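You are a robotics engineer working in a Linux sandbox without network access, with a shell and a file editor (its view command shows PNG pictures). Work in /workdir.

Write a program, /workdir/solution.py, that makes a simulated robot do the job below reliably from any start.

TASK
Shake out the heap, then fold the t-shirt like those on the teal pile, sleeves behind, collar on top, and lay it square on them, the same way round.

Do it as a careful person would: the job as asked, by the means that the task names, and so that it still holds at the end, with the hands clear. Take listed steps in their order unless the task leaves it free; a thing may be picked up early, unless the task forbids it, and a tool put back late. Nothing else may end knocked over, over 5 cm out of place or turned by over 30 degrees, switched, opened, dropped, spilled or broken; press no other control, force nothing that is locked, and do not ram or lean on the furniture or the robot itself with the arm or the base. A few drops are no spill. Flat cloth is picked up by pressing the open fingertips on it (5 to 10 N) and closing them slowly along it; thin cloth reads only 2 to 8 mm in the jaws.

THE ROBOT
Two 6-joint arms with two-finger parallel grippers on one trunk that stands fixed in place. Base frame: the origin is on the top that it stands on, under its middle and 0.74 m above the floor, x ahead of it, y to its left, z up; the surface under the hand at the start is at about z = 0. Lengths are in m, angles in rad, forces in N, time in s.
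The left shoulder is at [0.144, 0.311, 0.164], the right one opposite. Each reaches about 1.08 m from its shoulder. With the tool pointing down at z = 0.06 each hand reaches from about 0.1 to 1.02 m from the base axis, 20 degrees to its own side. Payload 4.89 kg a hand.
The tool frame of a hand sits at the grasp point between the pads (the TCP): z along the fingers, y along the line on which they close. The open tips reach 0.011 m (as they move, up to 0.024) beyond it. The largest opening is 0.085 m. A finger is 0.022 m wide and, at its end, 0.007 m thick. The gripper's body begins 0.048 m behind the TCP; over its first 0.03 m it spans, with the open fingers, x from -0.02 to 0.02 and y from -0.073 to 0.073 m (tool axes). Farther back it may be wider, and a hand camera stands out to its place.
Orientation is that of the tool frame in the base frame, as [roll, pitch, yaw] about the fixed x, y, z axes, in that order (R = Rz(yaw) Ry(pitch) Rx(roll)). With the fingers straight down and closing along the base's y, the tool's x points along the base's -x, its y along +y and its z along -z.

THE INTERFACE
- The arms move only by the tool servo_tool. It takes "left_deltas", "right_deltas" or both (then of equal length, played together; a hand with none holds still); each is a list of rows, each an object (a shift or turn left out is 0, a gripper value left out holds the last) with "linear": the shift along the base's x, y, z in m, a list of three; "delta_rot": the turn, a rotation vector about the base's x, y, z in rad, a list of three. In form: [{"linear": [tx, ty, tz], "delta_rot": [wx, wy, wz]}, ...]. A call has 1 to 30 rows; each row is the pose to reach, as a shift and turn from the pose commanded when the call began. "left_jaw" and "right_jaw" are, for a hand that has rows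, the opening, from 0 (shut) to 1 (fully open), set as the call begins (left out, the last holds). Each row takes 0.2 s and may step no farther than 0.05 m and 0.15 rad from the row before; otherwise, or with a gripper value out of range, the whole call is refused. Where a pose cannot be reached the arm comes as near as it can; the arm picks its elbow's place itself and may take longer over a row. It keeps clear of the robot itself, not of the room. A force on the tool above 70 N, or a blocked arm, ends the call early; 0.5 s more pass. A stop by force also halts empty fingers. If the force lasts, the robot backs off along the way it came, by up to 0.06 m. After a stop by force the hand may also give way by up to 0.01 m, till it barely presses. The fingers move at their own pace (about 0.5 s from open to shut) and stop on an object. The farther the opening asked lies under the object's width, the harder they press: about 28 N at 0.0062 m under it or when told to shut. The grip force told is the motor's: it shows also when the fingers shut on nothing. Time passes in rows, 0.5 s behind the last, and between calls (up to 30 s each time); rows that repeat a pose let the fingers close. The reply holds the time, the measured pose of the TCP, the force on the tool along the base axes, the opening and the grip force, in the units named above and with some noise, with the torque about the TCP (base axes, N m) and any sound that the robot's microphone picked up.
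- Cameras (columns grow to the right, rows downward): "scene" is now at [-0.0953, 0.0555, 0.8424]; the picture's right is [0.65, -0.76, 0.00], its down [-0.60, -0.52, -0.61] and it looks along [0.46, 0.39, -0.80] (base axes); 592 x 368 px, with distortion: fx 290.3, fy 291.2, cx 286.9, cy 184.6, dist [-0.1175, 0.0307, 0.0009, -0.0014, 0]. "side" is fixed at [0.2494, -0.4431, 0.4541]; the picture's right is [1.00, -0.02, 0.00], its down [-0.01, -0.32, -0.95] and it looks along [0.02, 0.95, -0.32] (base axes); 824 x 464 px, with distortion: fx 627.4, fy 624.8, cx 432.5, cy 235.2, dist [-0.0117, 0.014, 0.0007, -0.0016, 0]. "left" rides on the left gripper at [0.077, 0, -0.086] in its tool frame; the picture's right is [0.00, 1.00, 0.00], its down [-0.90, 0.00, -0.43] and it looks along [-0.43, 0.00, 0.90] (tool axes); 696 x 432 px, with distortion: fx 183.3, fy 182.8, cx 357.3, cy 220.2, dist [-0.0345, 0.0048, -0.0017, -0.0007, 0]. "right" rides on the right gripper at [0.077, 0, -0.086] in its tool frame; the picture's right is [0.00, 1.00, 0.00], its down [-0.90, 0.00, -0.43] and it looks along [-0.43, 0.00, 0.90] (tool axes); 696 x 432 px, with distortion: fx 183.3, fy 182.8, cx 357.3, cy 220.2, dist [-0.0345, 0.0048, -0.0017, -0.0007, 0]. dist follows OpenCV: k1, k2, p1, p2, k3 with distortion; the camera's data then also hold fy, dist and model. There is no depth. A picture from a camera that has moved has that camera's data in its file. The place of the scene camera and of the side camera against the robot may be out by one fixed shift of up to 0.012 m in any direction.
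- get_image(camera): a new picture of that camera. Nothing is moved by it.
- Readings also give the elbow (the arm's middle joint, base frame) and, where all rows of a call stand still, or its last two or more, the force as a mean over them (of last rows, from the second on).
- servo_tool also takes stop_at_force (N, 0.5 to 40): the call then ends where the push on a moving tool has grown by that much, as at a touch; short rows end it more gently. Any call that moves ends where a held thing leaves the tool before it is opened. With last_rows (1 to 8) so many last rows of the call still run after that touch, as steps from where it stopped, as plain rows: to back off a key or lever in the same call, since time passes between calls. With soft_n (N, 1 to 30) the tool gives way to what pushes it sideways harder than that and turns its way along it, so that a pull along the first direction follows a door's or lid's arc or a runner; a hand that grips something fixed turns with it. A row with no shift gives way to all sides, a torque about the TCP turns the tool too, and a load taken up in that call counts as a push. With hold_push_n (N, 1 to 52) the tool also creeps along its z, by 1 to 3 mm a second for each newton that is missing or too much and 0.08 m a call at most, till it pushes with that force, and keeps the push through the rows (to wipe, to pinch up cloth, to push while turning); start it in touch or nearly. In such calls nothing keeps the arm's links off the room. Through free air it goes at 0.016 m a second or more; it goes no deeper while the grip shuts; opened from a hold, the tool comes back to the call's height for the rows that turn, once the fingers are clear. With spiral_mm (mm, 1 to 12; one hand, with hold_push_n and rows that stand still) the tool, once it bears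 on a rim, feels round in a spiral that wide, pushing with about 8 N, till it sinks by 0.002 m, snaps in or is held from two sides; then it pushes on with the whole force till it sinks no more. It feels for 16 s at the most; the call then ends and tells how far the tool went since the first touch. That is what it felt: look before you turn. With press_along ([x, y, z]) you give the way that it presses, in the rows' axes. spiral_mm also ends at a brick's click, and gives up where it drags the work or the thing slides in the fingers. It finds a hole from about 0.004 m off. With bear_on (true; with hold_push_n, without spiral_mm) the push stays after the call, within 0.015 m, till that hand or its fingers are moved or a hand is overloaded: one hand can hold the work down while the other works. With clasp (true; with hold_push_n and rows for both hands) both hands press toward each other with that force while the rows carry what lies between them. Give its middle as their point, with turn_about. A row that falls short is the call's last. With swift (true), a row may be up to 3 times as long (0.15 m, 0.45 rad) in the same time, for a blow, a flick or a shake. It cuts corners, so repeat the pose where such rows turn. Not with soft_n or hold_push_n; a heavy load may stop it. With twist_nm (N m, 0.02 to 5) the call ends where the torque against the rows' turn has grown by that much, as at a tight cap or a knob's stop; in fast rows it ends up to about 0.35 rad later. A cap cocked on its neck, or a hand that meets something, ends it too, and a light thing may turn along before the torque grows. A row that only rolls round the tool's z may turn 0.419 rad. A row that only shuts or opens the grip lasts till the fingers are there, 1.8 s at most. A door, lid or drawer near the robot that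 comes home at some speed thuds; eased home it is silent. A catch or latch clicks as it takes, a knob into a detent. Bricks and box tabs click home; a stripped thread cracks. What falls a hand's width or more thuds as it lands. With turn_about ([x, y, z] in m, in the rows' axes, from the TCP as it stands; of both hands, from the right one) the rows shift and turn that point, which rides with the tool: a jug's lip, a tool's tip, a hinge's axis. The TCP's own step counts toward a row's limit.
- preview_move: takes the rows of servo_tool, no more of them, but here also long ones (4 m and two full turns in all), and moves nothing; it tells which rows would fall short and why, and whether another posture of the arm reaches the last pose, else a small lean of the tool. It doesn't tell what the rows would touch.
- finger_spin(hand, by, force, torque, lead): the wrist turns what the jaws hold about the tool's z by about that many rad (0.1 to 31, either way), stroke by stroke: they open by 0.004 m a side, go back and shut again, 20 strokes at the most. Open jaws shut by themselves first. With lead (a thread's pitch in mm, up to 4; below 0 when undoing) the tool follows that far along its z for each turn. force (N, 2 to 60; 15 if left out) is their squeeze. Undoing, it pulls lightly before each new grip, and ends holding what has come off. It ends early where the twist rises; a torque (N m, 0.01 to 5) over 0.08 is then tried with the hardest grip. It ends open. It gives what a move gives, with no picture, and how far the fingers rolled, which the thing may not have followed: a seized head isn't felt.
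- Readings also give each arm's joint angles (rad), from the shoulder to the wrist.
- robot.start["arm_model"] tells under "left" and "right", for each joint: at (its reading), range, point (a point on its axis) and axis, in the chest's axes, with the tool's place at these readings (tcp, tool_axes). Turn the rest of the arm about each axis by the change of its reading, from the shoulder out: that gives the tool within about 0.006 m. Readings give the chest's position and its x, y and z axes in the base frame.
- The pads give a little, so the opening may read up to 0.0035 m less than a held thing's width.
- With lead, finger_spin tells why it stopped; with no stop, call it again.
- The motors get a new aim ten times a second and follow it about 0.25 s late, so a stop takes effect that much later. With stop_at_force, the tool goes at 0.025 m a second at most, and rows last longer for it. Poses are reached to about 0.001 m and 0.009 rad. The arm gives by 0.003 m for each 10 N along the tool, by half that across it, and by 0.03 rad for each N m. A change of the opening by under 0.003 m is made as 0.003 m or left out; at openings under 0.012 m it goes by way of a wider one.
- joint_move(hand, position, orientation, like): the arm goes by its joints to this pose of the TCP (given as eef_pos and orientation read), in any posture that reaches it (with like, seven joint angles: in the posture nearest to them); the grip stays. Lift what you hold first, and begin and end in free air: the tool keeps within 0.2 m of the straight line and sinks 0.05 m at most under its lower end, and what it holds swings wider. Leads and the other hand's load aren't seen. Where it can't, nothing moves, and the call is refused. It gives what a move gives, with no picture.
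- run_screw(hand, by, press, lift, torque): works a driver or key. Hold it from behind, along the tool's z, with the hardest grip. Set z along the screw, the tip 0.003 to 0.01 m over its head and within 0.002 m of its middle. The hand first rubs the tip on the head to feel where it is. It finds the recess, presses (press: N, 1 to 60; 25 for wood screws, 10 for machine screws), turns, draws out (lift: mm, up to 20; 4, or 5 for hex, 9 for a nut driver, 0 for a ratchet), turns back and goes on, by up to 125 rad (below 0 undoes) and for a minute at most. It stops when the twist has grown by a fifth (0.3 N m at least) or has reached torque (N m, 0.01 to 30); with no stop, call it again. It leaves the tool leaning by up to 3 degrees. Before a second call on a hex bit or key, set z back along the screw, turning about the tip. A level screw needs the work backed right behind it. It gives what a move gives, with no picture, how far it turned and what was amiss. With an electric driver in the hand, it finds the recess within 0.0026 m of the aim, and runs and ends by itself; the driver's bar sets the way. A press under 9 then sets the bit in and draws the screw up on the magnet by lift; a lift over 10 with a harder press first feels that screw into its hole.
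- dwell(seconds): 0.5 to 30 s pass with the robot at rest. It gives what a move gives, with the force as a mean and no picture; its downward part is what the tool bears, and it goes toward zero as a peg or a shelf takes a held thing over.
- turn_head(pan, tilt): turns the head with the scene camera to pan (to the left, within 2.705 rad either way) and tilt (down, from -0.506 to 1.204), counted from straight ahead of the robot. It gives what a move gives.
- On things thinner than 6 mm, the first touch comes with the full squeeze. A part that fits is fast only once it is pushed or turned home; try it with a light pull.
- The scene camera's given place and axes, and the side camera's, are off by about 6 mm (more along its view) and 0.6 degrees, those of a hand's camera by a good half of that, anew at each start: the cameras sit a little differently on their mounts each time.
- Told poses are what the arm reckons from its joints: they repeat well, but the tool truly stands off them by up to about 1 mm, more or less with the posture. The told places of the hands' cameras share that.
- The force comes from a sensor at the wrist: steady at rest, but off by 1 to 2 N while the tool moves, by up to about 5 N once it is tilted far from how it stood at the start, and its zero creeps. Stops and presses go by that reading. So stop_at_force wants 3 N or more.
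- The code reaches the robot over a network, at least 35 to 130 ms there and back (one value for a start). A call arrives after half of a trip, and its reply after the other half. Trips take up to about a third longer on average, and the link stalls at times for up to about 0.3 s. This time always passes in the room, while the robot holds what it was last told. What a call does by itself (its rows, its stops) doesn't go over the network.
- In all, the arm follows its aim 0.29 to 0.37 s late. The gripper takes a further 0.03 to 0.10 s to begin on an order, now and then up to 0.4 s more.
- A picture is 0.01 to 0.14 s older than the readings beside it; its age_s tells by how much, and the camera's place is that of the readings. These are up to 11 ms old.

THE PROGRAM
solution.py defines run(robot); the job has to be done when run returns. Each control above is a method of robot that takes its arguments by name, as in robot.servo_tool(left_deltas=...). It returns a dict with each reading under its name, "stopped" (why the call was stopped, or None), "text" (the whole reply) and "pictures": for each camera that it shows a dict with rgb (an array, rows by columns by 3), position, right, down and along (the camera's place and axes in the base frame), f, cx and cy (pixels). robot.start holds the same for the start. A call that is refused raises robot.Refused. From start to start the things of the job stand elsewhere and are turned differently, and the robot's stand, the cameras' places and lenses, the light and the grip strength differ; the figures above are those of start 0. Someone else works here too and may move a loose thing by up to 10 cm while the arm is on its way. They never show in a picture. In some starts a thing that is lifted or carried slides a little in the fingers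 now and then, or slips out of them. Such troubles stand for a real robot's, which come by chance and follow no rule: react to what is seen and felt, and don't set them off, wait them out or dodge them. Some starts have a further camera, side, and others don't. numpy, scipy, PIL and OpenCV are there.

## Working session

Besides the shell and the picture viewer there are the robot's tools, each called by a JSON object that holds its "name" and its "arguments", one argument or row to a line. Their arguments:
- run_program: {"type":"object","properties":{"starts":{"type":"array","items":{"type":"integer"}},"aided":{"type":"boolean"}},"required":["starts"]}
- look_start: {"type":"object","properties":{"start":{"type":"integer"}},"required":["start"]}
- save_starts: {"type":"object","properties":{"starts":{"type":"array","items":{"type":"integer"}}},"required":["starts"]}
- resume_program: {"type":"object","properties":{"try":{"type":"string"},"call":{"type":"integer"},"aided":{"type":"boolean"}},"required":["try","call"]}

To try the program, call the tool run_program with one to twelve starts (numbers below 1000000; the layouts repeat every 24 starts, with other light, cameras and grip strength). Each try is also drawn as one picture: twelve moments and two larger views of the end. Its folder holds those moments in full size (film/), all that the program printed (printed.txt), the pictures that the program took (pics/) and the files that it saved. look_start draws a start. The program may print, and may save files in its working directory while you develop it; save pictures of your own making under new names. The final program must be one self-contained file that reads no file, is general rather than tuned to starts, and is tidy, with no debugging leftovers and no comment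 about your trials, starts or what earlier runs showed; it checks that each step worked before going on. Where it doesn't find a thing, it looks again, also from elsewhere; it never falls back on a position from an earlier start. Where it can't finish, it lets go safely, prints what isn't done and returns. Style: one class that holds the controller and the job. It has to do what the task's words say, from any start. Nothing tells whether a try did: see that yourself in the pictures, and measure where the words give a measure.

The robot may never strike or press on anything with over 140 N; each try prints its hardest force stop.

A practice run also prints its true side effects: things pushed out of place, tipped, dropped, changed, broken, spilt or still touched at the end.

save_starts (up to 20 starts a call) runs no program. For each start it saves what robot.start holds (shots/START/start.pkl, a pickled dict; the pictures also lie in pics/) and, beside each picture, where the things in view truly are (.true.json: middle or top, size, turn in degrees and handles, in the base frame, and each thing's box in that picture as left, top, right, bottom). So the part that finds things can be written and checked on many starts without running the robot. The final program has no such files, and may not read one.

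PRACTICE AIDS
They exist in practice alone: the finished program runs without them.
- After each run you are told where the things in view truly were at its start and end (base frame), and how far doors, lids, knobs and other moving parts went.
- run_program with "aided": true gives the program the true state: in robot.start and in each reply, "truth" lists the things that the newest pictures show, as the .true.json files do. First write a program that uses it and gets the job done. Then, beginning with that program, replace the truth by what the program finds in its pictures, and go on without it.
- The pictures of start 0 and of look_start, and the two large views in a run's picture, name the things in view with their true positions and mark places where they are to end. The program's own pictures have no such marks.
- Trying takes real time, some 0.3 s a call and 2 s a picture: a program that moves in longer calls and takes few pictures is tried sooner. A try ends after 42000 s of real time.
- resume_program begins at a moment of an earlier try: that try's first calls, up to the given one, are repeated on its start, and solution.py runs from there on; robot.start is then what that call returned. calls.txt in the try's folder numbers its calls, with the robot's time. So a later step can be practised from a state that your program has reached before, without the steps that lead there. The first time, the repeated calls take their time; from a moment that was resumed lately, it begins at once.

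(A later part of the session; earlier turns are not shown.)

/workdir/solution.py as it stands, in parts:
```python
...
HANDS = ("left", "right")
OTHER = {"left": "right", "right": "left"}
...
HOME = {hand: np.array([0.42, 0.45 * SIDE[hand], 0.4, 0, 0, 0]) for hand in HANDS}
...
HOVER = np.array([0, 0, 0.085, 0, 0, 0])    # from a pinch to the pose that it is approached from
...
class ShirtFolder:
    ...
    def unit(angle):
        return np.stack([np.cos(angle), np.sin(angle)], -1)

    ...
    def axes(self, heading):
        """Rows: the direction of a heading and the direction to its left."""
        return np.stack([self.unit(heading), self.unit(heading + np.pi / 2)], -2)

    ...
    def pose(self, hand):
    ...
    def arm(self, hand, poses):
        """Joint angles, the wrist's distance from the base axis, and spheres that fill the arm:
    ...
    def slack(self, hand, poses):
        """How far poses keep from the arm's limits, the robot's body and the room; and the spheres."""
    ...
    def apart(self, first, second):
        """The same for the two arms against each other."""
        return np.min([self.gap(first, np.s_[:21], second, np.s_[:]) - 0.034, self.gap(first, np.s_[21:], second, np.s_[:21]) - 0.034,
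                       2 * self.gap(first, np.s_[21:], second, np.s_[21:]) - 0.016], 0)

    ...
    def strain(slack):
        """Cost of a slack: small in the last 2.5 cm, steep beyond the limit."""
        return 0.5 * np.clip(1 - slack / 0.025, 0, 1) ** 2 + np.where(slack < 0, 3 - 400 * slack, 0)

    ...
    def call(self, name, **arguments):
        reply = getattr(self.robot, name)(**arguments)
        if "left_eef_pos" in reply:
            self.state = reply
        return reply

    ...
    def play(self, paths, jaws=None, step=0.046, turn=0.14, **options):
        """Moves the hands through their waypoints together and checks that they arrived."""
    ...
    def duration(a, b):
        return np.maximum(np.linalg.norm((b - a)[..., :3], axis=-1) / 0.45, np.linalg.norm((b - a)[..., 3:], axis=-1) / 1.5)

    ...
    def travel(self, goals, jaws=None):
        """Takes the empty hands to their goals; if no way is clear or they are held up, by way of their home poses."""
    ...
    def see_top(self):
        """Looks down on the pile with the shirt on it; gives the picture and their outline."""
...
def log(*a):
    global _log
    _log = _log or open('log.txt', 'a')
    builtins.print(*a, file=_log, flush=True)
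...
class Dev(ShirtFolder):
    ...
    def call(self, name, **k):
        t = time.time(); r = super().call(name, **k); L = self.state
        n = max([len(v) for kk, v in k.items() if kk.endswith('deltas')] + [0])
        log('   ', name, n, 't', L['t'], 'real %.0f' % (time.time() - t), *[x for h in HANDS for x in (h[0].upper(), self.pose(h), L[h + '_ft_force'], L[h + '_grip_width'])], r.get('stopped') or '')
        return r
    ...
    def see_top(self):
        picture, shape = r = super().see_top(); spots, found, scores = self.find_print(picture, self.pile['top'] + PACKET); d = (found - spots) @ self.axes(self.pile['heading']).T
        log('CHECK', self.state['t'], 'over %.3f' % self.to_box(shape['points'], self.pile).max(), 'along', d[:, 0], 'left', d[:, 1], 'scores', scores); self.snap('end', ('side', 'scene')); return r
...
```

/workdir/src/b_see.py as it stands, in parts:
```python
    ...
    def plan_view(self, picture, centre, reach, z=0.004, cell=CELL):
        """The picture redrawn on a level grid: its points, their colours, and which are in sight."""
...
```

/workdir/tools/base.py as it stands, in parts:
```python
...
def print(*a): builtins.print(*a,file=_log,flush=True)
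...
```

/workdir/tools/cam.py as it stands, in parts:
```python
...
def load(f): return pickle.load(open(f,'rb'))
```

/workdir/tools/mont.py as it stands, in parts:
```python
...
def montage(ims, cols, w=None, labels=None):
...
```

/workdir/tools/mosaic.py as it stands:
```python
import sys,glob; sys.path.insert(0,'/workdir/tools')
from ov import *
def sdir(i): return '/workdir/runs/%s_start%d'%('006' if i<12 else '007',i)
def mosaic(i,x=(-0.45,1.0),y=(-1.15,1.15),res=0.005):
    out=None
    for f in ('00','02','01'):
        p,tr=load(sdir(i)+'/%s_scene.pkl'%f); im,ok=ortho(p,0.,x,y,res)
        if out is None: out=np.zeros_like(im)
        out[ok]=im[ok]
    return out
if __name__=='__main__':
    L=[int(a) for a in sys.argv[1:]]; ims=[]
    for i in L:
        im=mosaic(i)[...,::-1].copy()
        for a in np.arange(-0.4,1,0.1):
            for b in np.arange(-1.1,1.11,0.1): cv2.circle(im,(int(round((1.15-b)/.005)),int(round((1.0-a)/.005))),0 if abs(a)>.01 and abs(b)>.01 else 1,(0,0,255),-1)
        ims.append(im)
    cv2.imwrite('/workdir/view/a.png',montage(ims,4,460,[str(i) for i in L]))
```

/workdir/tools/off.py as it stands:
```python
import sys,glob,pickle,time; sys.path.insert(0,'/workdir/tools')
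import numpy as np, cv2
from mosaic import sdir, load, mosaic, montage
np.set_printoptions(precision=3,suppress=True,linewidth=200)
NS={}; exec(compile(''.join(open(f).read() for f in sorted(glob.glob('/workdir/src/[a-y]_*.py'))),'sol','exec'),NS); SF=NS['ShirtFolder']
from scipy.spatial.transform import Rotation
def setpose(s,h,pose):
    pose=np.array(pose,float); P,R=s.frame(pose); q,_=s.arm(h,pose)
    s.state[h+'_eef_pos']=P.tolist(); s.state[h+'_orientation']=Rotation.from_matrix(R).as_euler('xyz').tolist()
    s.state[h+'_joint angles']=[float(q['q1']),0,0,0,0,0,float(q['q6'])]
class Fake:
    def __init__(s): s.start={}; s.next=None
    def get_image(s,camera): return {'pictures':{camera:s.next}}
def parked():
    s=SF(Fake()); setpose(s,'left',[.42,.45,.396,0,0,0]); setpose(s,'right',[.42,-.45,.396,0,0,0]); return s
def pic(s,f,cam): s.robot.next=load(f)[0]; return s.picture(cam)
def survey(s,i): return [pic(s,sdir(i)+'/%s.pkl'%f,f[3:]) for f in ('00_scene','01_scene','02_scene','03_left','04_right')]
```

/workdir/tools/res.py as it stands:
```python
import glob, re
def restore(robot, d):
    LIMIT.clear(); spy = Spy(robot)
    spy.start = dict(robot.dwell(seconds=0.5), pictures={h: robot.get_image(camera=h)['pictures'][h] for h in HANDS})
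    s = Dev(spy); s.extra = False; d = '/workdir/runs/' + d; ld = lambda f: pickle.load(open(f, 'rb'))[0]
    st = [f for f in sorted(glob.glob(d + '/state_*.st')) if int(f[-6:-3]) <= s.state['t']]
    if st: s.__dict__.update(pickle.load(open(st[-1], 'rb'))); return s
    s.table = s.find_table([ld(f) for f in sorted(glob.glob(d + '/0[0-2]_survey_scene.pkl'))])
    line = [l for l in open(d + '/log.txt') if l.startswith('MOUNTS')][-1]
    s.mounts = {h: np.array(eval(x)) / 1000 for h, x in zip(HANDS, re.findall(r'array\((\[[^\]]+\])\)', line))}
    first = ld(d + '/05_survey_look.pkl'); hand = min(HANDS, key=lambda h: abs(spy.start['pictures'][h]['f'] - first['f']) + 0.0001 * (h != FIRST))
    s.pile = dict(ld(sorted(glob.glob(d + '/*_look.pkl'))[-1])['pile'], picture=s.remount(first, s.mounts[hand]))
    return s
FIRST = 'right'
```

View /workdir/view/a.png

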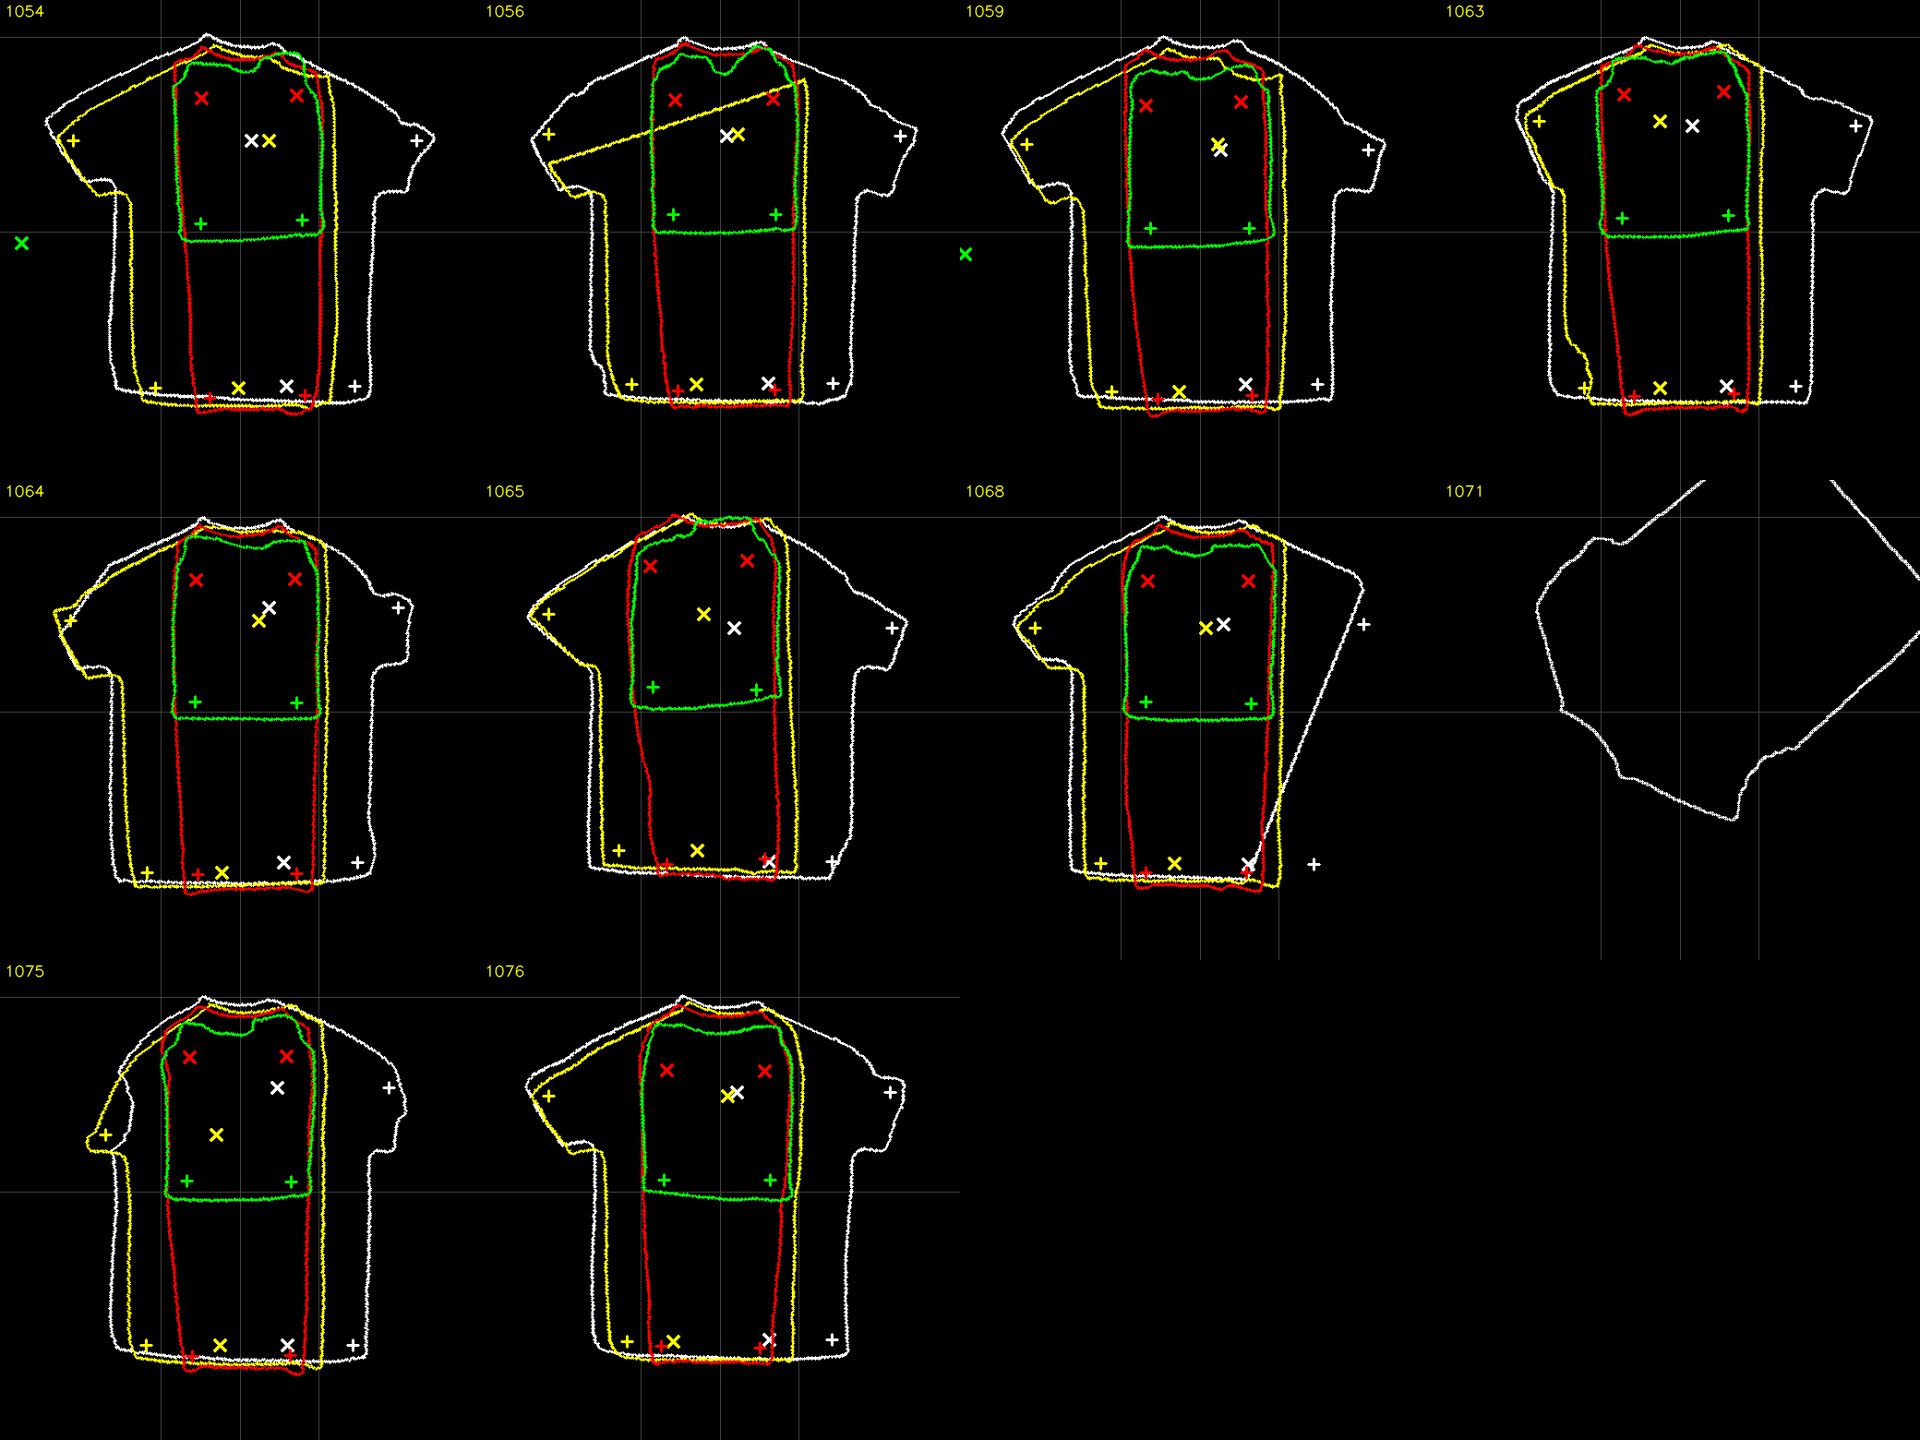

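```bash
cd /workdir && cat > /tmp/x2.py <<'EOF'
def nudge(s, at, shift, back=0.004, jaw=1.0):
    pile = s.pile; ax = s.axes(pile['heading']); at = pile['centre'] + np.array(at) @ ax; shift = np.r_[np.array(shift) @ ax, 0]
    best = []
    for hand in HANDS:
        for yaw in pile['heading'] + np.pi * np.arange(-2, 3):
            for pitch in (-0.3, 0, 0.3):
                p = np.r_[at, pile['top'] + 0.045, yaw, pitch * s.unit(yaw)]
                way = np.array([p + HOVER, p - [0, 0, 0.03, 0, 0, 0], p + np.r_[shift, 0, 0, 0]])
                sl, sp = s.slack(hand, way)
                best.append((s.strain(sl).sum() + s.strain(s.apart(sp, s.arm(OTHER[hand], HOME[OTHER[hand]])[1])).sum() + abs(pitch) + 0.1 * s.duration(s.pose(hand), p), hand, tuple(p)))
    cost, hand, p = min(best); p = np.array(p); log('NUDGE', cost, hand, p)
    s.travel({hand: p + HOVER, OTHER[hand]: HOME[OTHER[hand]]}, {hand: jaw})
    s.play({hand: [p - [0, 0, 0.022, 0, 0, 0]]})
    s.call('servo_tool', stop_at_force=3.0, **{hand + '_deltas': [{'linear': [0, 0, -0.004 * k]} for k in range(1, 9)]})
    q = s.pose(hand) + [0, 0, back, 0, 0, 0]; e = q + np.r_[shift, 0, 0, 0]
    s.play({hand: [q, q]}); s.call('dwell', seconds=0.5)
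    s.play({hand: [(q + e) / 2, e, e]})
    s.play({hand: [e + HOVER]})
def run(robot):
    s = restore(robot, '034_start1068'); s.step = 'check'
    try:
        for a, k in [(((0.055, 0.012), (0, -0.016)), dict(back=0.008)), (((0.055, 0.008), (0, -0.016)), dict(back=0.004)), (((-0.075, 0), (-0.012, 0)), dict(back=0.004))]:
            s.step = 'nudge'; nudge(s, *a, **k); s.step = 'check'; s.see_top()
    except Exception: print(traceback.format_exc())
EOF
cat src/*.py tools/res.py /tmp/x2.py > solution.py
```

```text
(no output)
```

{"name": "resume_program", "arguments": {
  "try": "034_start1068",
  "call": 121,
  "aided": true
}}

```text
start 1068: the program ran to its end; ended at 251 s after 30 calls; force stops 0; side effects: none; picture: runs/037_start1068/film.png
truly, at the start (base frame, m): snowflake t-shirt middle [0.321, 0.225, 0.032], its own corners (two of the hem, then the upper outer ends) [[0.242, 0.224, 0.001], [0.315, 0.229, 0.001], [0.366, 0.124, 0.001], [0.27, 0.305, 0.001]], the middle of its top edge [0.404, 0.198, 0.005], 21% lying open
truly, at the end (base frame, m): snowflake t-shirt middle [0.098, -0.185, 0.054], its own corners (two of the hem, then the upper outer ends) [[0.175, -0.12, 0.055], [0.192, -0.182, 0.054], [0.111, -0.166, 0.05], [0.095, -0.178, 0.062]], the middle of its top edge [0.207, -0.142, 0.043], 27% lying open; folded teal t-shirt middle [0.116, -0.184, 0.031], turned -77.0 degrees; folded teal t-shirt middle [0.124, -0.176, 0.01], turned -78.0 degrees
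```

```bash
cd /workdir && cut -c1-260 runs/037_start1068/log.txt | grep -v TRUTH; grep TRUTH runs/037_start1068/log.txt | python3 -c "
import sys
for l in sys.stdin:
    T=eval(l[6:]); print([(t['name'][:6],t['centre'],t.get('yaw'),t.get('top_z'),t.get('neck')) for t in T])"; ALL=1 W=450 tools/py tools/fin.py 037
```

```text
NUDGE 0.09211190166154877 right [ 0.164 -0.16   0.08   3.385 -0.    -0.   ]
    servo_tool 6 t 218.9 real 3 L [ 0.419  0.45   0.4   -0.006  0.002  0.006] [-0.2, -0.9, -0.2] 0.0296 R [ 0.165 -0.16   0.164  3.385  0.004  0.001] [-1.1, 0.4, 0.4] 0.0848 
    servo_tool 3 t 220.2 real 6 L [ 0.419  0.45   0.4   -0.004  0.004  0.002] [-0.5, -1.0, -0.3] 0.0296 R [ 0.163 -0.161  0.059  3.383  0.002  0.002] [-0.3, -0.4, 0.8] 0.0848 
    servo_tool 8 t 222.3 real 32 L [ 0.419  0.45   0.4   -0.004  0.004  0.002] [-0.6, -1.0, -0.5] 0.0296 R [ 0.164 -0.159  0.039  3.383 -0.     0.002] [-0.4, 0.3, 2.6] 0.0853 stopped in row 8 (right hand): the force on the tool changed by as much as was asked;
    servo_tool 2 t 223.4 real 18 L [ 0.419  0.45   0.4   -0.004  0.004  0.002] [-0.4, -0.5, -0.3] 0.0296 R [ 0.164 -0.16   0.046  3.383 -0.     0.002] [-0.1, -0.3, -0.2] 0.0848 
    dwell 0 t 224.5 real 15 L [ 0.419  0.45   0.4   -0.004  0.004  0.002] [-0.6, -0.7, -0.4] 0.0296 R [ 0.164 -0.16   0.046  3.383 -0.     0.002] [0.1, -0.2, -0.2] 0.0848 
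    servo_tool 3 t 225.9 real 23 L [ 0.419  0.45   0.4   -0.004  0.004  0.002] [-0.7, -0.8, -0.6] 0.0296 R [ 0.167 -0.175  0.046  3.383  0.    -0.   ] [-0.6, 0.7, 0.8] 0.0848 
    servo_tool 2 t 227.0 real 13 L [ 0.419  0.45   0.4   -0.004  0.004  0.002] [-0.3, -0.8, -0.1] 0.0296 R [ 0.167 -0.176  0.132  3.383 -0.002 -0.001] [0.3, 0.1, -0.4] 0.0848 
    servo_tool 3 t 228.7 real 2 L [ 0.419  0.45   0.4   -0.004  0.004  0.002] [-0.4, -0.4, -0.5] 0.0296 R [ 0.063 -0.244  0.272  3.503 -0.178  0.302] [1.2, -0.3, 0.2] 0.0848 
CHECK 228.7 over 0.020 along [ 0.003 -0.001  0.012 -0.003  0.008] left [ 0.008 -0.001 -0.     0.009  0.012] scores [0.781 0.906 0.949 0.884 0.948]
NUDGE 0.051588694713958855 right [ 0.165 -0.164  0.08   3.385 -0.    -0.   ]
    servo_tool 3 t 230.2 real 1 L [ 0.42   0.45   0.4   -0.004  0.004  0.002] [-0.2, -0.2, -0.1] 0.0296 R [ 0.165 -0.164  0.164  3.386  0.004  0.005] [-0.1, 0.0, 0.5] 0.0848 
    servo_tool 3 t 231.6 real 1 L [ 0.42   0.45   0.4   -0.004  0.004  0.002] [-0.2, -0.3, -0.3] 0.0296 R [ 0.165 -0.163  0.059  3.386 -0.001 -0.001] [-0.5, 0.9, 0.4] 0.0848 
    servo_tool 8 t 233.6 real 24 L [ 0.42   0.45   0.4   -0.004  0.004  0.002] [-0.2, -0.2, -0.3] 0.0296 R [ 0.165 -0.163  0.039  3.386 -0.003 -0.001] [-0.4, -0.1, 2.5] 0.0853 stopped in row 7 (right hand): the force on the tool changed by as much as was asked
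    servo_tool 2 t 234.7 real 16 L [ 0.42   0.45   0.4   -0.004  0.004  0.002] [-0.3, -0.5, -0.4] 0.0296 R [ 0.165 -0.163  0.043  3.386 -0.003 -0.001] [-0.2, 0.0, 0.3] 0.0848 
    dwell 0 t 235.8 real 13 L [ 0.42   0.45   0.4   -0.004  0.004  0.002] [-0.4, -0.4, -0.2] 0.0296 R [ 0.165 -0.163  0.043  3.386 -0.003 -0.001] [-0.4, -0.1, 0.3] 0.0848 
    servo_tool 3 t 237.1 real 17 L [ 0.42   0.45   0.4   -0.004  0.004  0.002] [-0.4, -0.3, -0.4] 0.0296 R [ 0.169 -0.179  0.043  3.384 -0.003 -0.002] [-0.6, 1.1, 0.6] 0.0848 
    servo_tool 2 t 238.3 real 13 L [ 0.42   0.45   0.4   -0.004  0.004  0.002] [-0.1, -0.5, -0.4] 0.0296 R [ 0.17  -0.179  0.128  3.387 -0.005 -0.003] [-1.6, 0.0, -0.7] 0.0848 
    servo_tool 3 t 239.7 real 2 L [ 0.42   0.45   0.4   -0.004  0.004  0.001] [-0.1, -0.4, 0.0] 0.0296 R [ 0.062 -0.244  0.272  3.497 -0.18   0.301] [0.7, -0.3, 0.3] 0.0848 
CHECK 239.7 over 0.016 along [ 0.003  0.     0.011 -0.003  0.007] left [ 0.005 -0.002 -0.001  0.006  0.009] scores [0.829 0.922 0.95  0.913 0.942]
NUDGE 0.39574004294955484 right [ 0.041 -0.203  0.08   3.385 -0.    -0.   ]
    servo_tool 3 t 241.2 real 1 L [ 0.42   0.45   0.4   -0.004  0.004  0.002] [-0.3, -0.3, -0.3] 0.0296 R [ 0.041 -0.203  0.165  3.393  0.004  0.012] [0.0, -0.5, 0.5] 0.0848 
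    servo_tool 3 t 242.5 real 5 L [ 0.42   0.45   0.4   -0.004  0.004  0.002] [-0.1, -0.1, -0.8] 0.0296 R [ 0.041 -0.203  0.058  3.384  0.002 -0.008] [0.0, -0.4, 0.9] 0.0848 
    servo_tool 8 t 244.4 real 26 L [ 0.42   0.45   0.4   -0.004  0.004  0.002] [-0.2, -0.5, -0.2] 0.0296 R [ 0.041 -0.203  0.039  3.384  0.001 -0.011] [-0.7, -0.6, 3.8] 0.0853 
    servo_tool 2 t 245.6 real 14 L [ 0.42   0.45   0.4   -0.004  0.004  0.002] [-0.3, -0.7, -0.1] 0.0296 R [ 0.041 -0.203  0.042  3.384  0.001 -0.011] [-0.8, -0.3, 1.4] 0.0848 
    dwell 0 t 246.7 real 13 L [ 0.42   0.45   0.4   -0.004  0.004  0.002] [-0.1, -0.3, -0.1] 0.0296 R [ 0.041 -0.203  0.042  3.384  0.001 -0.011] [-1.0, -0.1, 1.0] 0.0848 
    servo_tool 3 t 248.0 real 17 L [ 0.42   0.45   0.4   -0.004  0.004  0.002] [-0.3, -0.3, -0.6] 0.0296 R [ 0.029 -0.206  0.043  3.384  0.001 -0.011] [0.2, 0.4, 1.0] 0.0848 
    servo_tool 2 t 249.1 real 10 L [ 0.42   0.45   0.4   -0.004  0.004  0.002] [-0.2, -0.6, -0.4] 0.0296 R [ 0.028 -0.206  0.127  3.384  0.001 -0.011] [-1.1, 0.3, 0.1] 0.0848 
    servo_tool 3 t 250.6 real 1 L [ 0.42   0.45   0.4   -0.004  0.004  0.001] [-0.4, -0.4, -0.4] 0.0296 R [ 0.044 -0.211  0.271  3.498  0.003 -0.   ] [0.2, -0.1, 0.1] 0.0848 
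CHECK 250.6 over 0.017 along [-0.004 -0.006  0.004 -0.008  0.002] left [ 0.006 -0.002 -0.     0.007  0.011] scores [0.842 0.885 0.932 0.918 0.935]
[('snowfl', [0.099, -0.184, 0.055], None, 0.077, [0.206, -0.139, 0.043]), ('folded', [0.116, -0.184, 0.031], -77.0, None, None), ('folded', [0.124, -0.176, 0.01], -78.0, None, None)]
[('snowfl', [0.1, -0.184, 0.055], None, 0.078, [0.209, -0.143, 0.043]), ('folded', [0.116, -0.184, 0.031], -77.0, None, None), ('folded', [0.124, -0.176, 0.01], -78.0, None, None)]
[('snowfl', [0.098, -0.185, 0.054], None, 0.076, [0.207, -0.142, 0.043]), ('folded', [0.116, -0.184, 0.031], -77.0, None, None), ('folded', [0.124, -0.176, 0.01], -78.0, None, None)]
1068 top 6 bot 6 L 16 R -2 cam h 0.38 off 0.00
1068 top 5 bot 6 L 12 R -2 cam h 0.38 off 0.00
1068 top 1 bot 9 L 13 R -3 cam h 0.38 off 0.00
```

View /workdir/view/a.png

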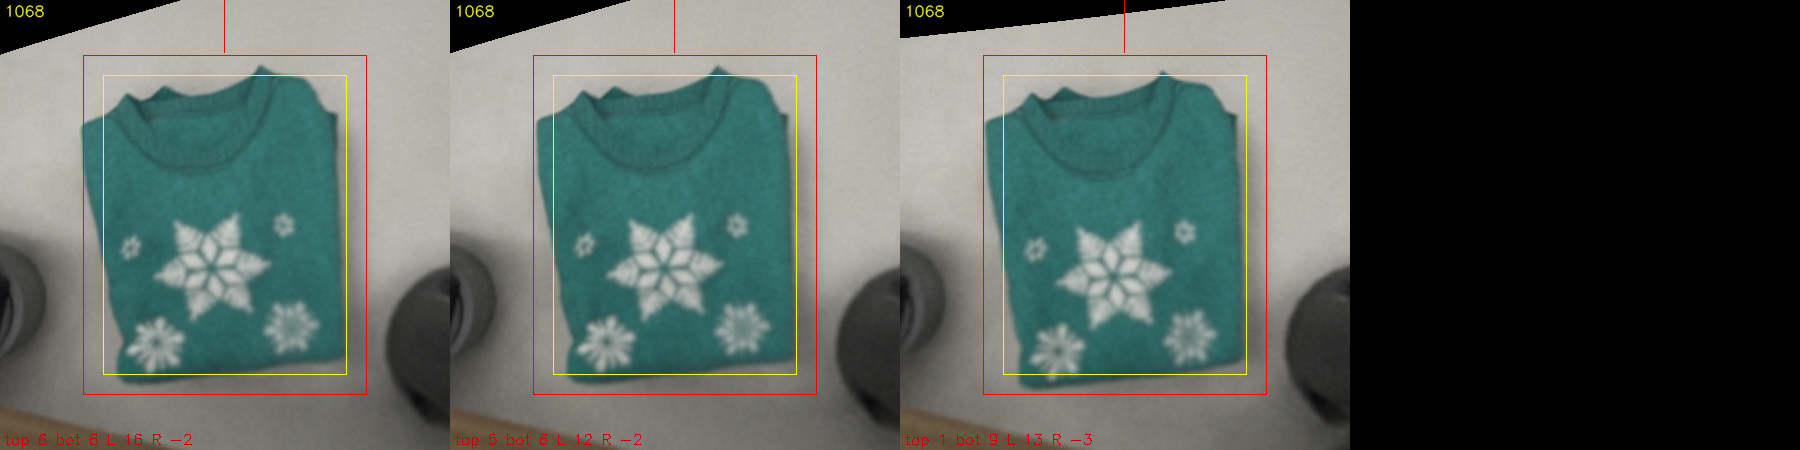

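```bash
cd /workdir && cp -r src old/src037 && cat tools/ed.py tools/mk.sh && sed -n 1,200p tools/mock.py
```

```text
def sub(f,a,b):
    f='/workdir/src/'+f; t=open(f).read(); assert t.count(a)==1,(f,a,t.count(a)); open(f,'w').write(t.replace(a,b))
def cut(f,start,end,new):
    f='/workdir/src/'+f; t=open(f).read(); i=t.index(start); j=t.index(end,i) if end else len(t); open(f,'w').write(t[:i]+new+t[j:])
export OMP_NUM_THREADS=1 OPENBLAS_NUM_THREADS=1; cd /workdir
a=(); b=(); i=0; for s in "$@"; do if ((i++%2)); then a+=($s); else b+=($s); fi; done
tools/py tools/mock.py ${a[@]} & tools/py tools/mock.py ${b[@]}; wait
for s in "$@"; do echo == $s $(grep -E "PLACE" /tmp/mock_start$s/log.txt | sed 's/np.float64//;s/array//')  $(grep -E "PLAN [a-z]" /tmp/mock_start$s/log.txt | awk '{print $4}');  grep -E "NEG|FAIL" /tmp/mock_start$s/log.txt | cut -c1-200; done
"""kinematic mock: no cloth physics; the shirt's outline is scripted by stage"""
from off import *
import os
src=''.join(open(f).read() for f in sorted(glob.glob('/workdir/src/*.py'))); G={}; exec(compile(src,'solution','exec'),G); open('/tmp/sol.py','w').write(src)
L=pickle.load(open('/workdir/tools/layouts.pkl','rb'))
class Mock:
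    class Refused(Exception): pass
    def __init__(m,i):
        m.i=i; m.start=pickle.load(open('/workdir/shots/%d/start.pkl'%i,'rb')); m.s=s=SF(m); s.state=dict(m.start); s.table=L[i]['table']; s.pile=L[i]['pile']; m.worst={}; m.n=0; m.rel=[]; rg=np.random.default_rng(i); m.err={h:rg.normal(size=6)*[.0035,.0035,.005,.006,.006,.006] for h in ('left','right')}; G['log']('TRUE',{k:1000*v for k,v in m.err.items()},L[i]['pile']['centre'],L[i]['pile']['heading'])
        c=L[i]['cuffs']; a=s.angle(c[1]-c[0]); m.poly=c.mean(0)+np.array([(-.125,.012),(-.08,-.05),(-.04,-.09),(.04,-.09),(.085,-.04),(.126,0),(.085,.04),(.04,.09),(-.04,.09),(-.07,.05)])@s.axes(a); m.print=None
    def reply(m): return dict(m.s.state,stopped=None)
    def turn_head(m,pan,tilt): m.s.state['head pan, tilt']=[pan,tilt]; m.s.state['t']+=1.3; return m.reply()
    def dwell(m,seconds): m.s.state['t']+=seconds; return m.reply()
    def servo_tool(m,**k):
        s=m.s; P={}; n=0
        for h in ('left','right'):
            rows=k.get(h+'_deltas')
            if rows is None: continue
            assert 0<len(rows)<=30 and n in(0,len(rows)); n=len(rows)
            p0,R0=s.frame(s.pose(h)); pl,Rl=p0,R0; P[h]=[]; f=3 if k.get('swift') else 1
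            for r in rows:
                p=p0+r.get('linear',[0,0,0]); R=Rotation.from_rotvec(r.get('delta_rot',[0,0,0])).as_matrix()@R0
                assert np.linalg.norm(p-pl)<=0.05*f and Rotation.from_matrix(R@Rl.T).magnitude()<=0.15*f,(p-pl,Rotation.from_matrix(R@Rl.T).magnitude())
                pl,Rl=p,R; s.state[h+'_eef_pos']=p.tolist(); s.state[h+'_orientation']=Rotation.from_matrix(R).as_euler('xyz').tolist(); q=s.pose(h); setpose(s,h,q); P[h].append(q)
            if h+'_jaw' in k:
                was=s.state[h+'_grip_width']; s.state[h+'_grip_width']=max(0.085*k[h+'_jaw'],0.004)
                if was<0.005 and k[h+'_jaw']>0: m.rel.append(P[h][0][:2])
                if k[h+'_jaw']==0: m.got=np.array([s.pose(x)[:2] for x in ('left','right')])
        sp={}
        for h in ('left','right'):
            sl,sp[h]=s.slack(h,np.array(P.get(h,[s.pose(h)]*n))); key=(m.job.step,'free' if k.get('swift') else 'work'); m.worst[key]=min(m.worst.get(key,1),sl.min())
            if sl.min()<-0.008: G['log']('NEG',h,np.round(sl,3),P.get(h,[0]*n)[sl.argmin()])
        ap=s.apart(sp['left'],sp['right']); m.worst[key]=min(m.worst[key],ap.min())
        if ap.min()<-0.008: G['log']('NEG apart',np.round(ap,3))
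        if m.job.paths: m.job.lastpaths=m.job.paths
        span=np.linalg.norm((s.pose('left')-s.pose('right'))[:2]); pull=3*(span>(0.39 if m.n==0 else 0.125 if m.n==6 else 0.235))*s.unit(s.angle(s.pose('left')-s.pose('right')))
        s.state['left_ft_force']=np.r_[-pull,0].round(1).tolist(); s.state['right_ft_force']=np.r_[pull,0].round(1).tolist()
        if m.rel: m.released(np.array(m.rel)); m.rel=[]
        s.state['t']=round(s.state['t']+0.2*n+0.6+(0.6 if 'hold_push_n' in k else 0),1); return m.reply()
    def released(m,p):
        s=m.s; m.n+=1; c=p.mean(0); a=s.angle(p[0]-p[-1])-np.pi/2; sym=lambda h:np.vstack([h,np.array(h)[::-1]*[1,-1]])
        if m.n==1: a=m.job.shirt[1]+np.pi
        if m.n==1: m.poly=c+sym([(-.31,.157),(-.07,.157),(-.05,.22),(.015,.25)])@s.axes(a); m.print=c-0.05*s.unit(a)
        if m.n==2: a=a+np.pi*(np.cos(a-m.job.place[1])<0); m.c,m.a=c-0.17*s.unit(a),a; m.half=np.array([(0.22,0.157),(-0.04,0.157),(-0.03,0.215),(-0.11,0.26),(-0.21,0.058),(-0.22,0.05),(-0.212,0)]); m.poly=m.c+sym(m.half)@s.axes(a); m.print=None
        strip=np.array([(.22,.08),(-.2,.08),(-.21,.058),(-.22,.05),(-.212,0)])
        if m.n==3:
            sg=np.sign((m.got.mean(0)-m.c)@s.axes(m.a)[1]); m.poly=m.c+np.vstack([strip,m.half[::-1]*[1,-1]])*[1,sg]@s.axes(m.a)
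        if m.n==4: m.poly=m.c+sym(strip)@s.axes(m.a)
        if m.n==5:
            sg=np.sign((c-m.c)@s.unit(m.a)); m.poly=m.c+sym([(.245,0),(.25,.05),(.225,.085),(.025,.085)])@s.axes(m.a)*sg; m.print=m.c+0.1*s.unit(m.a)*sg
        if m.n==6: m.poly=None
        if m.n>=7:
            P=m.job.lastpaths; a=s.angle((P['left'][-3]+P['right'][-3]-P['left'][-7]-P['right'][-7])[:2]); m.poly=c+sym([(-.4,.11),(-.1,.12),(-.05,.15),(.025,.08)])@s.axes(a); m.print=None
    def get_image(m,camera):
        s=m.s
        if camera in('scene','side'):
            k=int(round(s.state['head pan, tilt'][0]/0.9))+1; return {'pictures':{camera:load(sdir(m.i)+'/%02d_scene.pkl'%k)[0]}}
        l=s.lens(camera); P,R=s.frame(s.pose(camera)); p=dict(l,position=P+R@l['position'],**{k:R@l[k] for k in('right','down','along')})
        im=np.full(l['rgb'].shape,150,'u1'); told=p; p=s.remount(p,m.err[camera])
        def draw(poly,z,col):
            poly=np.vstack([np.linspace(a,b,12) for a,b in zip(poly,np.roll(poly,-1,0))]); u,v,ok=s.project(p,np.c_[poly,np.full(len(poly),z)])
            if ok.sum()>2: cv2.fillPoly(im,[np.round(np.c_[u,v][ok]*16).astype('i4')],col,cv2.LINE_AA,4)
        star=np.array([(0.045 if k%2 else 0.025)*s.unit(k*np.pi/6) for k in range(12)])
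        if m.poly is not None: draw(m.poly,0.004,(45,110,100))
        if m.poly is not None and m.print is not None: draw(m.print+star,0.004,(160,160,160))
        q=s.pile; draw(q['centre']+q['size']/2*np.array([(1,1),(1,-1),(-1,-1),(-1,1)])@s.axes(q['heading']),0.038,(45,110,100)); [draw(q['centre']+(o+k*star)@s.axes(q['heading']),0.038,(160,160,160)) for o,k in (((-.03,0),1),((-.085,.05),.5),((-.085,-.05),.5),((-.01,.06),.25),((-.01,-.06),.25))]
        told['rgb']=im; return {'pictures':{camera:told}}
if __name__=='__main__':
    for i in map(int,sys.argv[1:]):
        d='/tmp/mock_start%d'%i; os.system('rm -rf %s; mkdir %s'%(d,d)); os.chdir(d); G['_log']=None; G['variant'](i); G['LIMIT'].clear(); t=time.time()
        m=Mock(i); m.job=G['Dev'](m); m.job.extra=False; m.job.do_job()
        print(i,'t',m.s.state['t'],'cpu %.0f'%(time.time()-t),'released',m.n,{k:round(float(v),3) for k,v in m.worst.items() if v<-0.002},flush=True)
```

```bash
cd /workdir && grep -H '^HEM' runs/02[3-9]*/log.txt runs/03*/log.txt | awk '{print}' | python3 -c "
import sys,re
rows=[]
for l in sys.stdin:
    m=re.search(r'runs/(\S+)/log.txt:HEM \[ *(\S+) +(\S+) *\] print (\S+) cut (\S+) area (\S+) length (\S+)',l)
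    if m: rows.append((float(m[3]),m[1],*m.groups()[3:]))
for r in sorted(rows):
    if float(r[4])>0.05 and r[0]<0.975: print(r)
print(len(rows), max(r[0] for r in rows if float(r[4])<=0.05))
"
```

```text
(0.733, '025_start14', '0.0052', '0.00', '0.055', '0.259')
(0.755, '026_start1013', '0.0000', '0.00', '0.078', '0.280')
(0.779, '025_start2', '0.0038', '0.00', '0.084', '0.330')
(0.793, '025_start11', '0.0030', '0.00', '0.071', '0.270')
(0.796, '034_start1060', '0.0002', '0.04', '0.069', '0.281')
(0.803, '025_start15', '0.0046', '0.00', '0.055', '0.249')
(0.817, '025_start8', '0.0001', '0.16', '0.134', '0.441')
(0.824, '025_start6', '0.0033', '0.00', '0.091', '0.289')
(0.844, '025_start10', '0.0002', '0.00', '0.107', '0.375')
(0.854, '025_start10', '0.0037', '0.06', '0.092', '0.323')
(0.899, '023_start0', '0.0001', '0.06', '0.116', '0.446')
(0.903, '034_start1060', '0.0001', '0.00', '0.101', '0.404')
(0.916, '023_start0', '0.0021', '0.00', '0.082', '0.389')
(0.92, '023_start12', '0.0001', '0.00', '0.126', '0.395')
(0.937, '025_start11', '0.0001', '0.00', '0.095', '0.339')
(0.937, '025_start14', '0.0001', '0.00', '0.086', '0.376')
(0.942, '025_start15', '0.0001', '0.00', '0.097', '0.387')
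(0.944, '034_start1067', '0.0001', '0.11', '0.140', '0.445')
(0.949, '027_start1038', '0.0001', '0.11', '0.141', '0.439')
(0.954, '023_start13', '0.0022', '0.03', '0.091', '0.305')
(0.959, '024_start9', '0.0024', '0.00', '0.095', '0.306')
(0.959, '025_start21', '0.0002', '0.00', '0.128', '0.414')
(0.962, '034_start1071', '0.0001', '0.00', '0.136', '0.443')
(0.966, '025_start22', '0.0022', '0.06', '0.100', '0.313')
(0.967, '034_start1071', '0.0022', '0.00', '0.100', '0.327')
(0.971, '023_start20', '0.0001', '0.10', '0.145', '0.446')
(0.971, '026_start1029', '0.0021', '0.00', '0.094', '0.300')
(0.973, '025_start3', '0.0024', '0.06', '0.100', '0.325')
227 0.723
```

```bash
cd /workdir && cat > /tmp/tr.py <<'EOF'
from off import *
s=parked(); ims=[];lab=[]
for d in '025_start2 025_start6 025_start10 025_start11 025_start14 025_start15 026_start1013 034_start1060 023_start0 023_start12 025_start8'.split():
    for f in sorted(glob.glob('/workdir/runs/'+d+'/[0-9][0-9]_spread_out_look.pkl'))[1:]:
        p=load(f)[0]; c=p['position'][:2]; g,col,seen=s.plan_view(p,c,0.36,0.004,0.72/320)
        ims.append(np.ascontiguousarray(np.clip(col*1.5,0,255).astype('u1')[::-1,::-1,::-1])); lab.append(d.replace('start','')+' '+f.split('/')[-1][:2])
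cv2.imwrite('/workdir/view/a.png',montage(ims,6,320,lab))
EOF
PYTHONPATH=tools tools/py /tmp/tr.py
```

```text
Traceback (most recent call last):
  File "/tmp/tr.py", line 1, in <module>
    from off import *
  File "/workdir/tools/off.py", line 2, in <module>
    import numpy as np, cv2
ModuleNotFoundError: No module named 'cv2'
```

View /workdir/view/a.png

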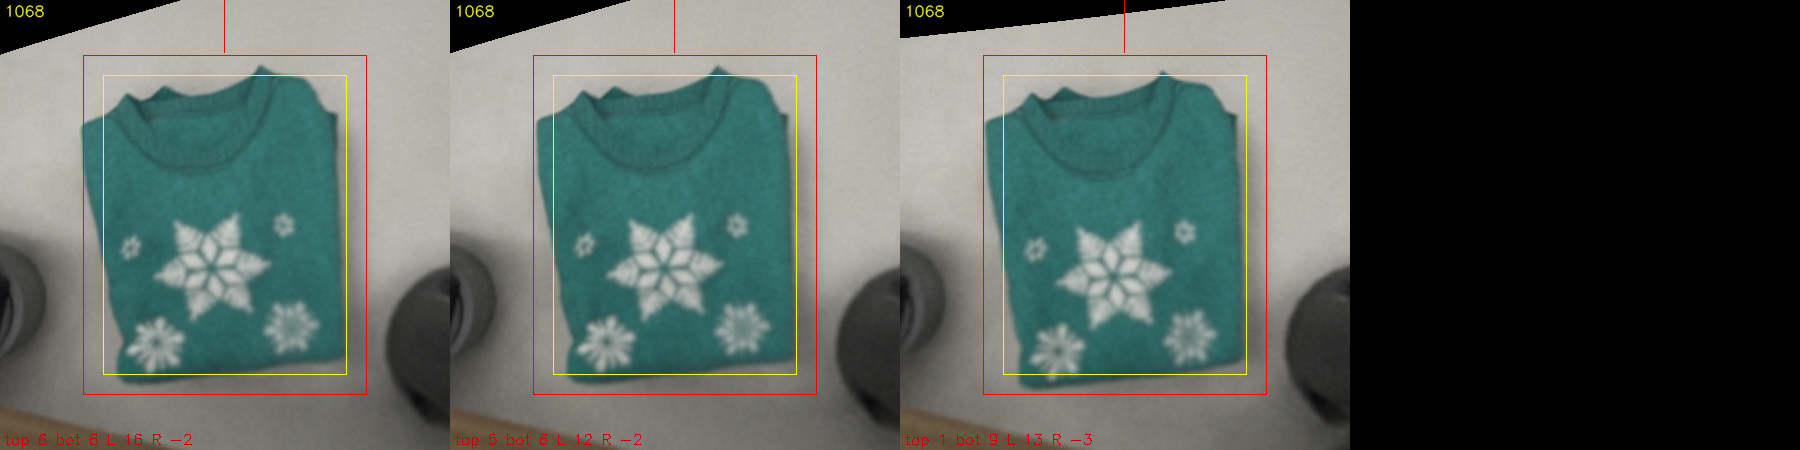

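```bash
cd /workdir && cp /tmp/tr.py tools/tr.py && tools/py tools/tr.py
```

```text
(no output)
```

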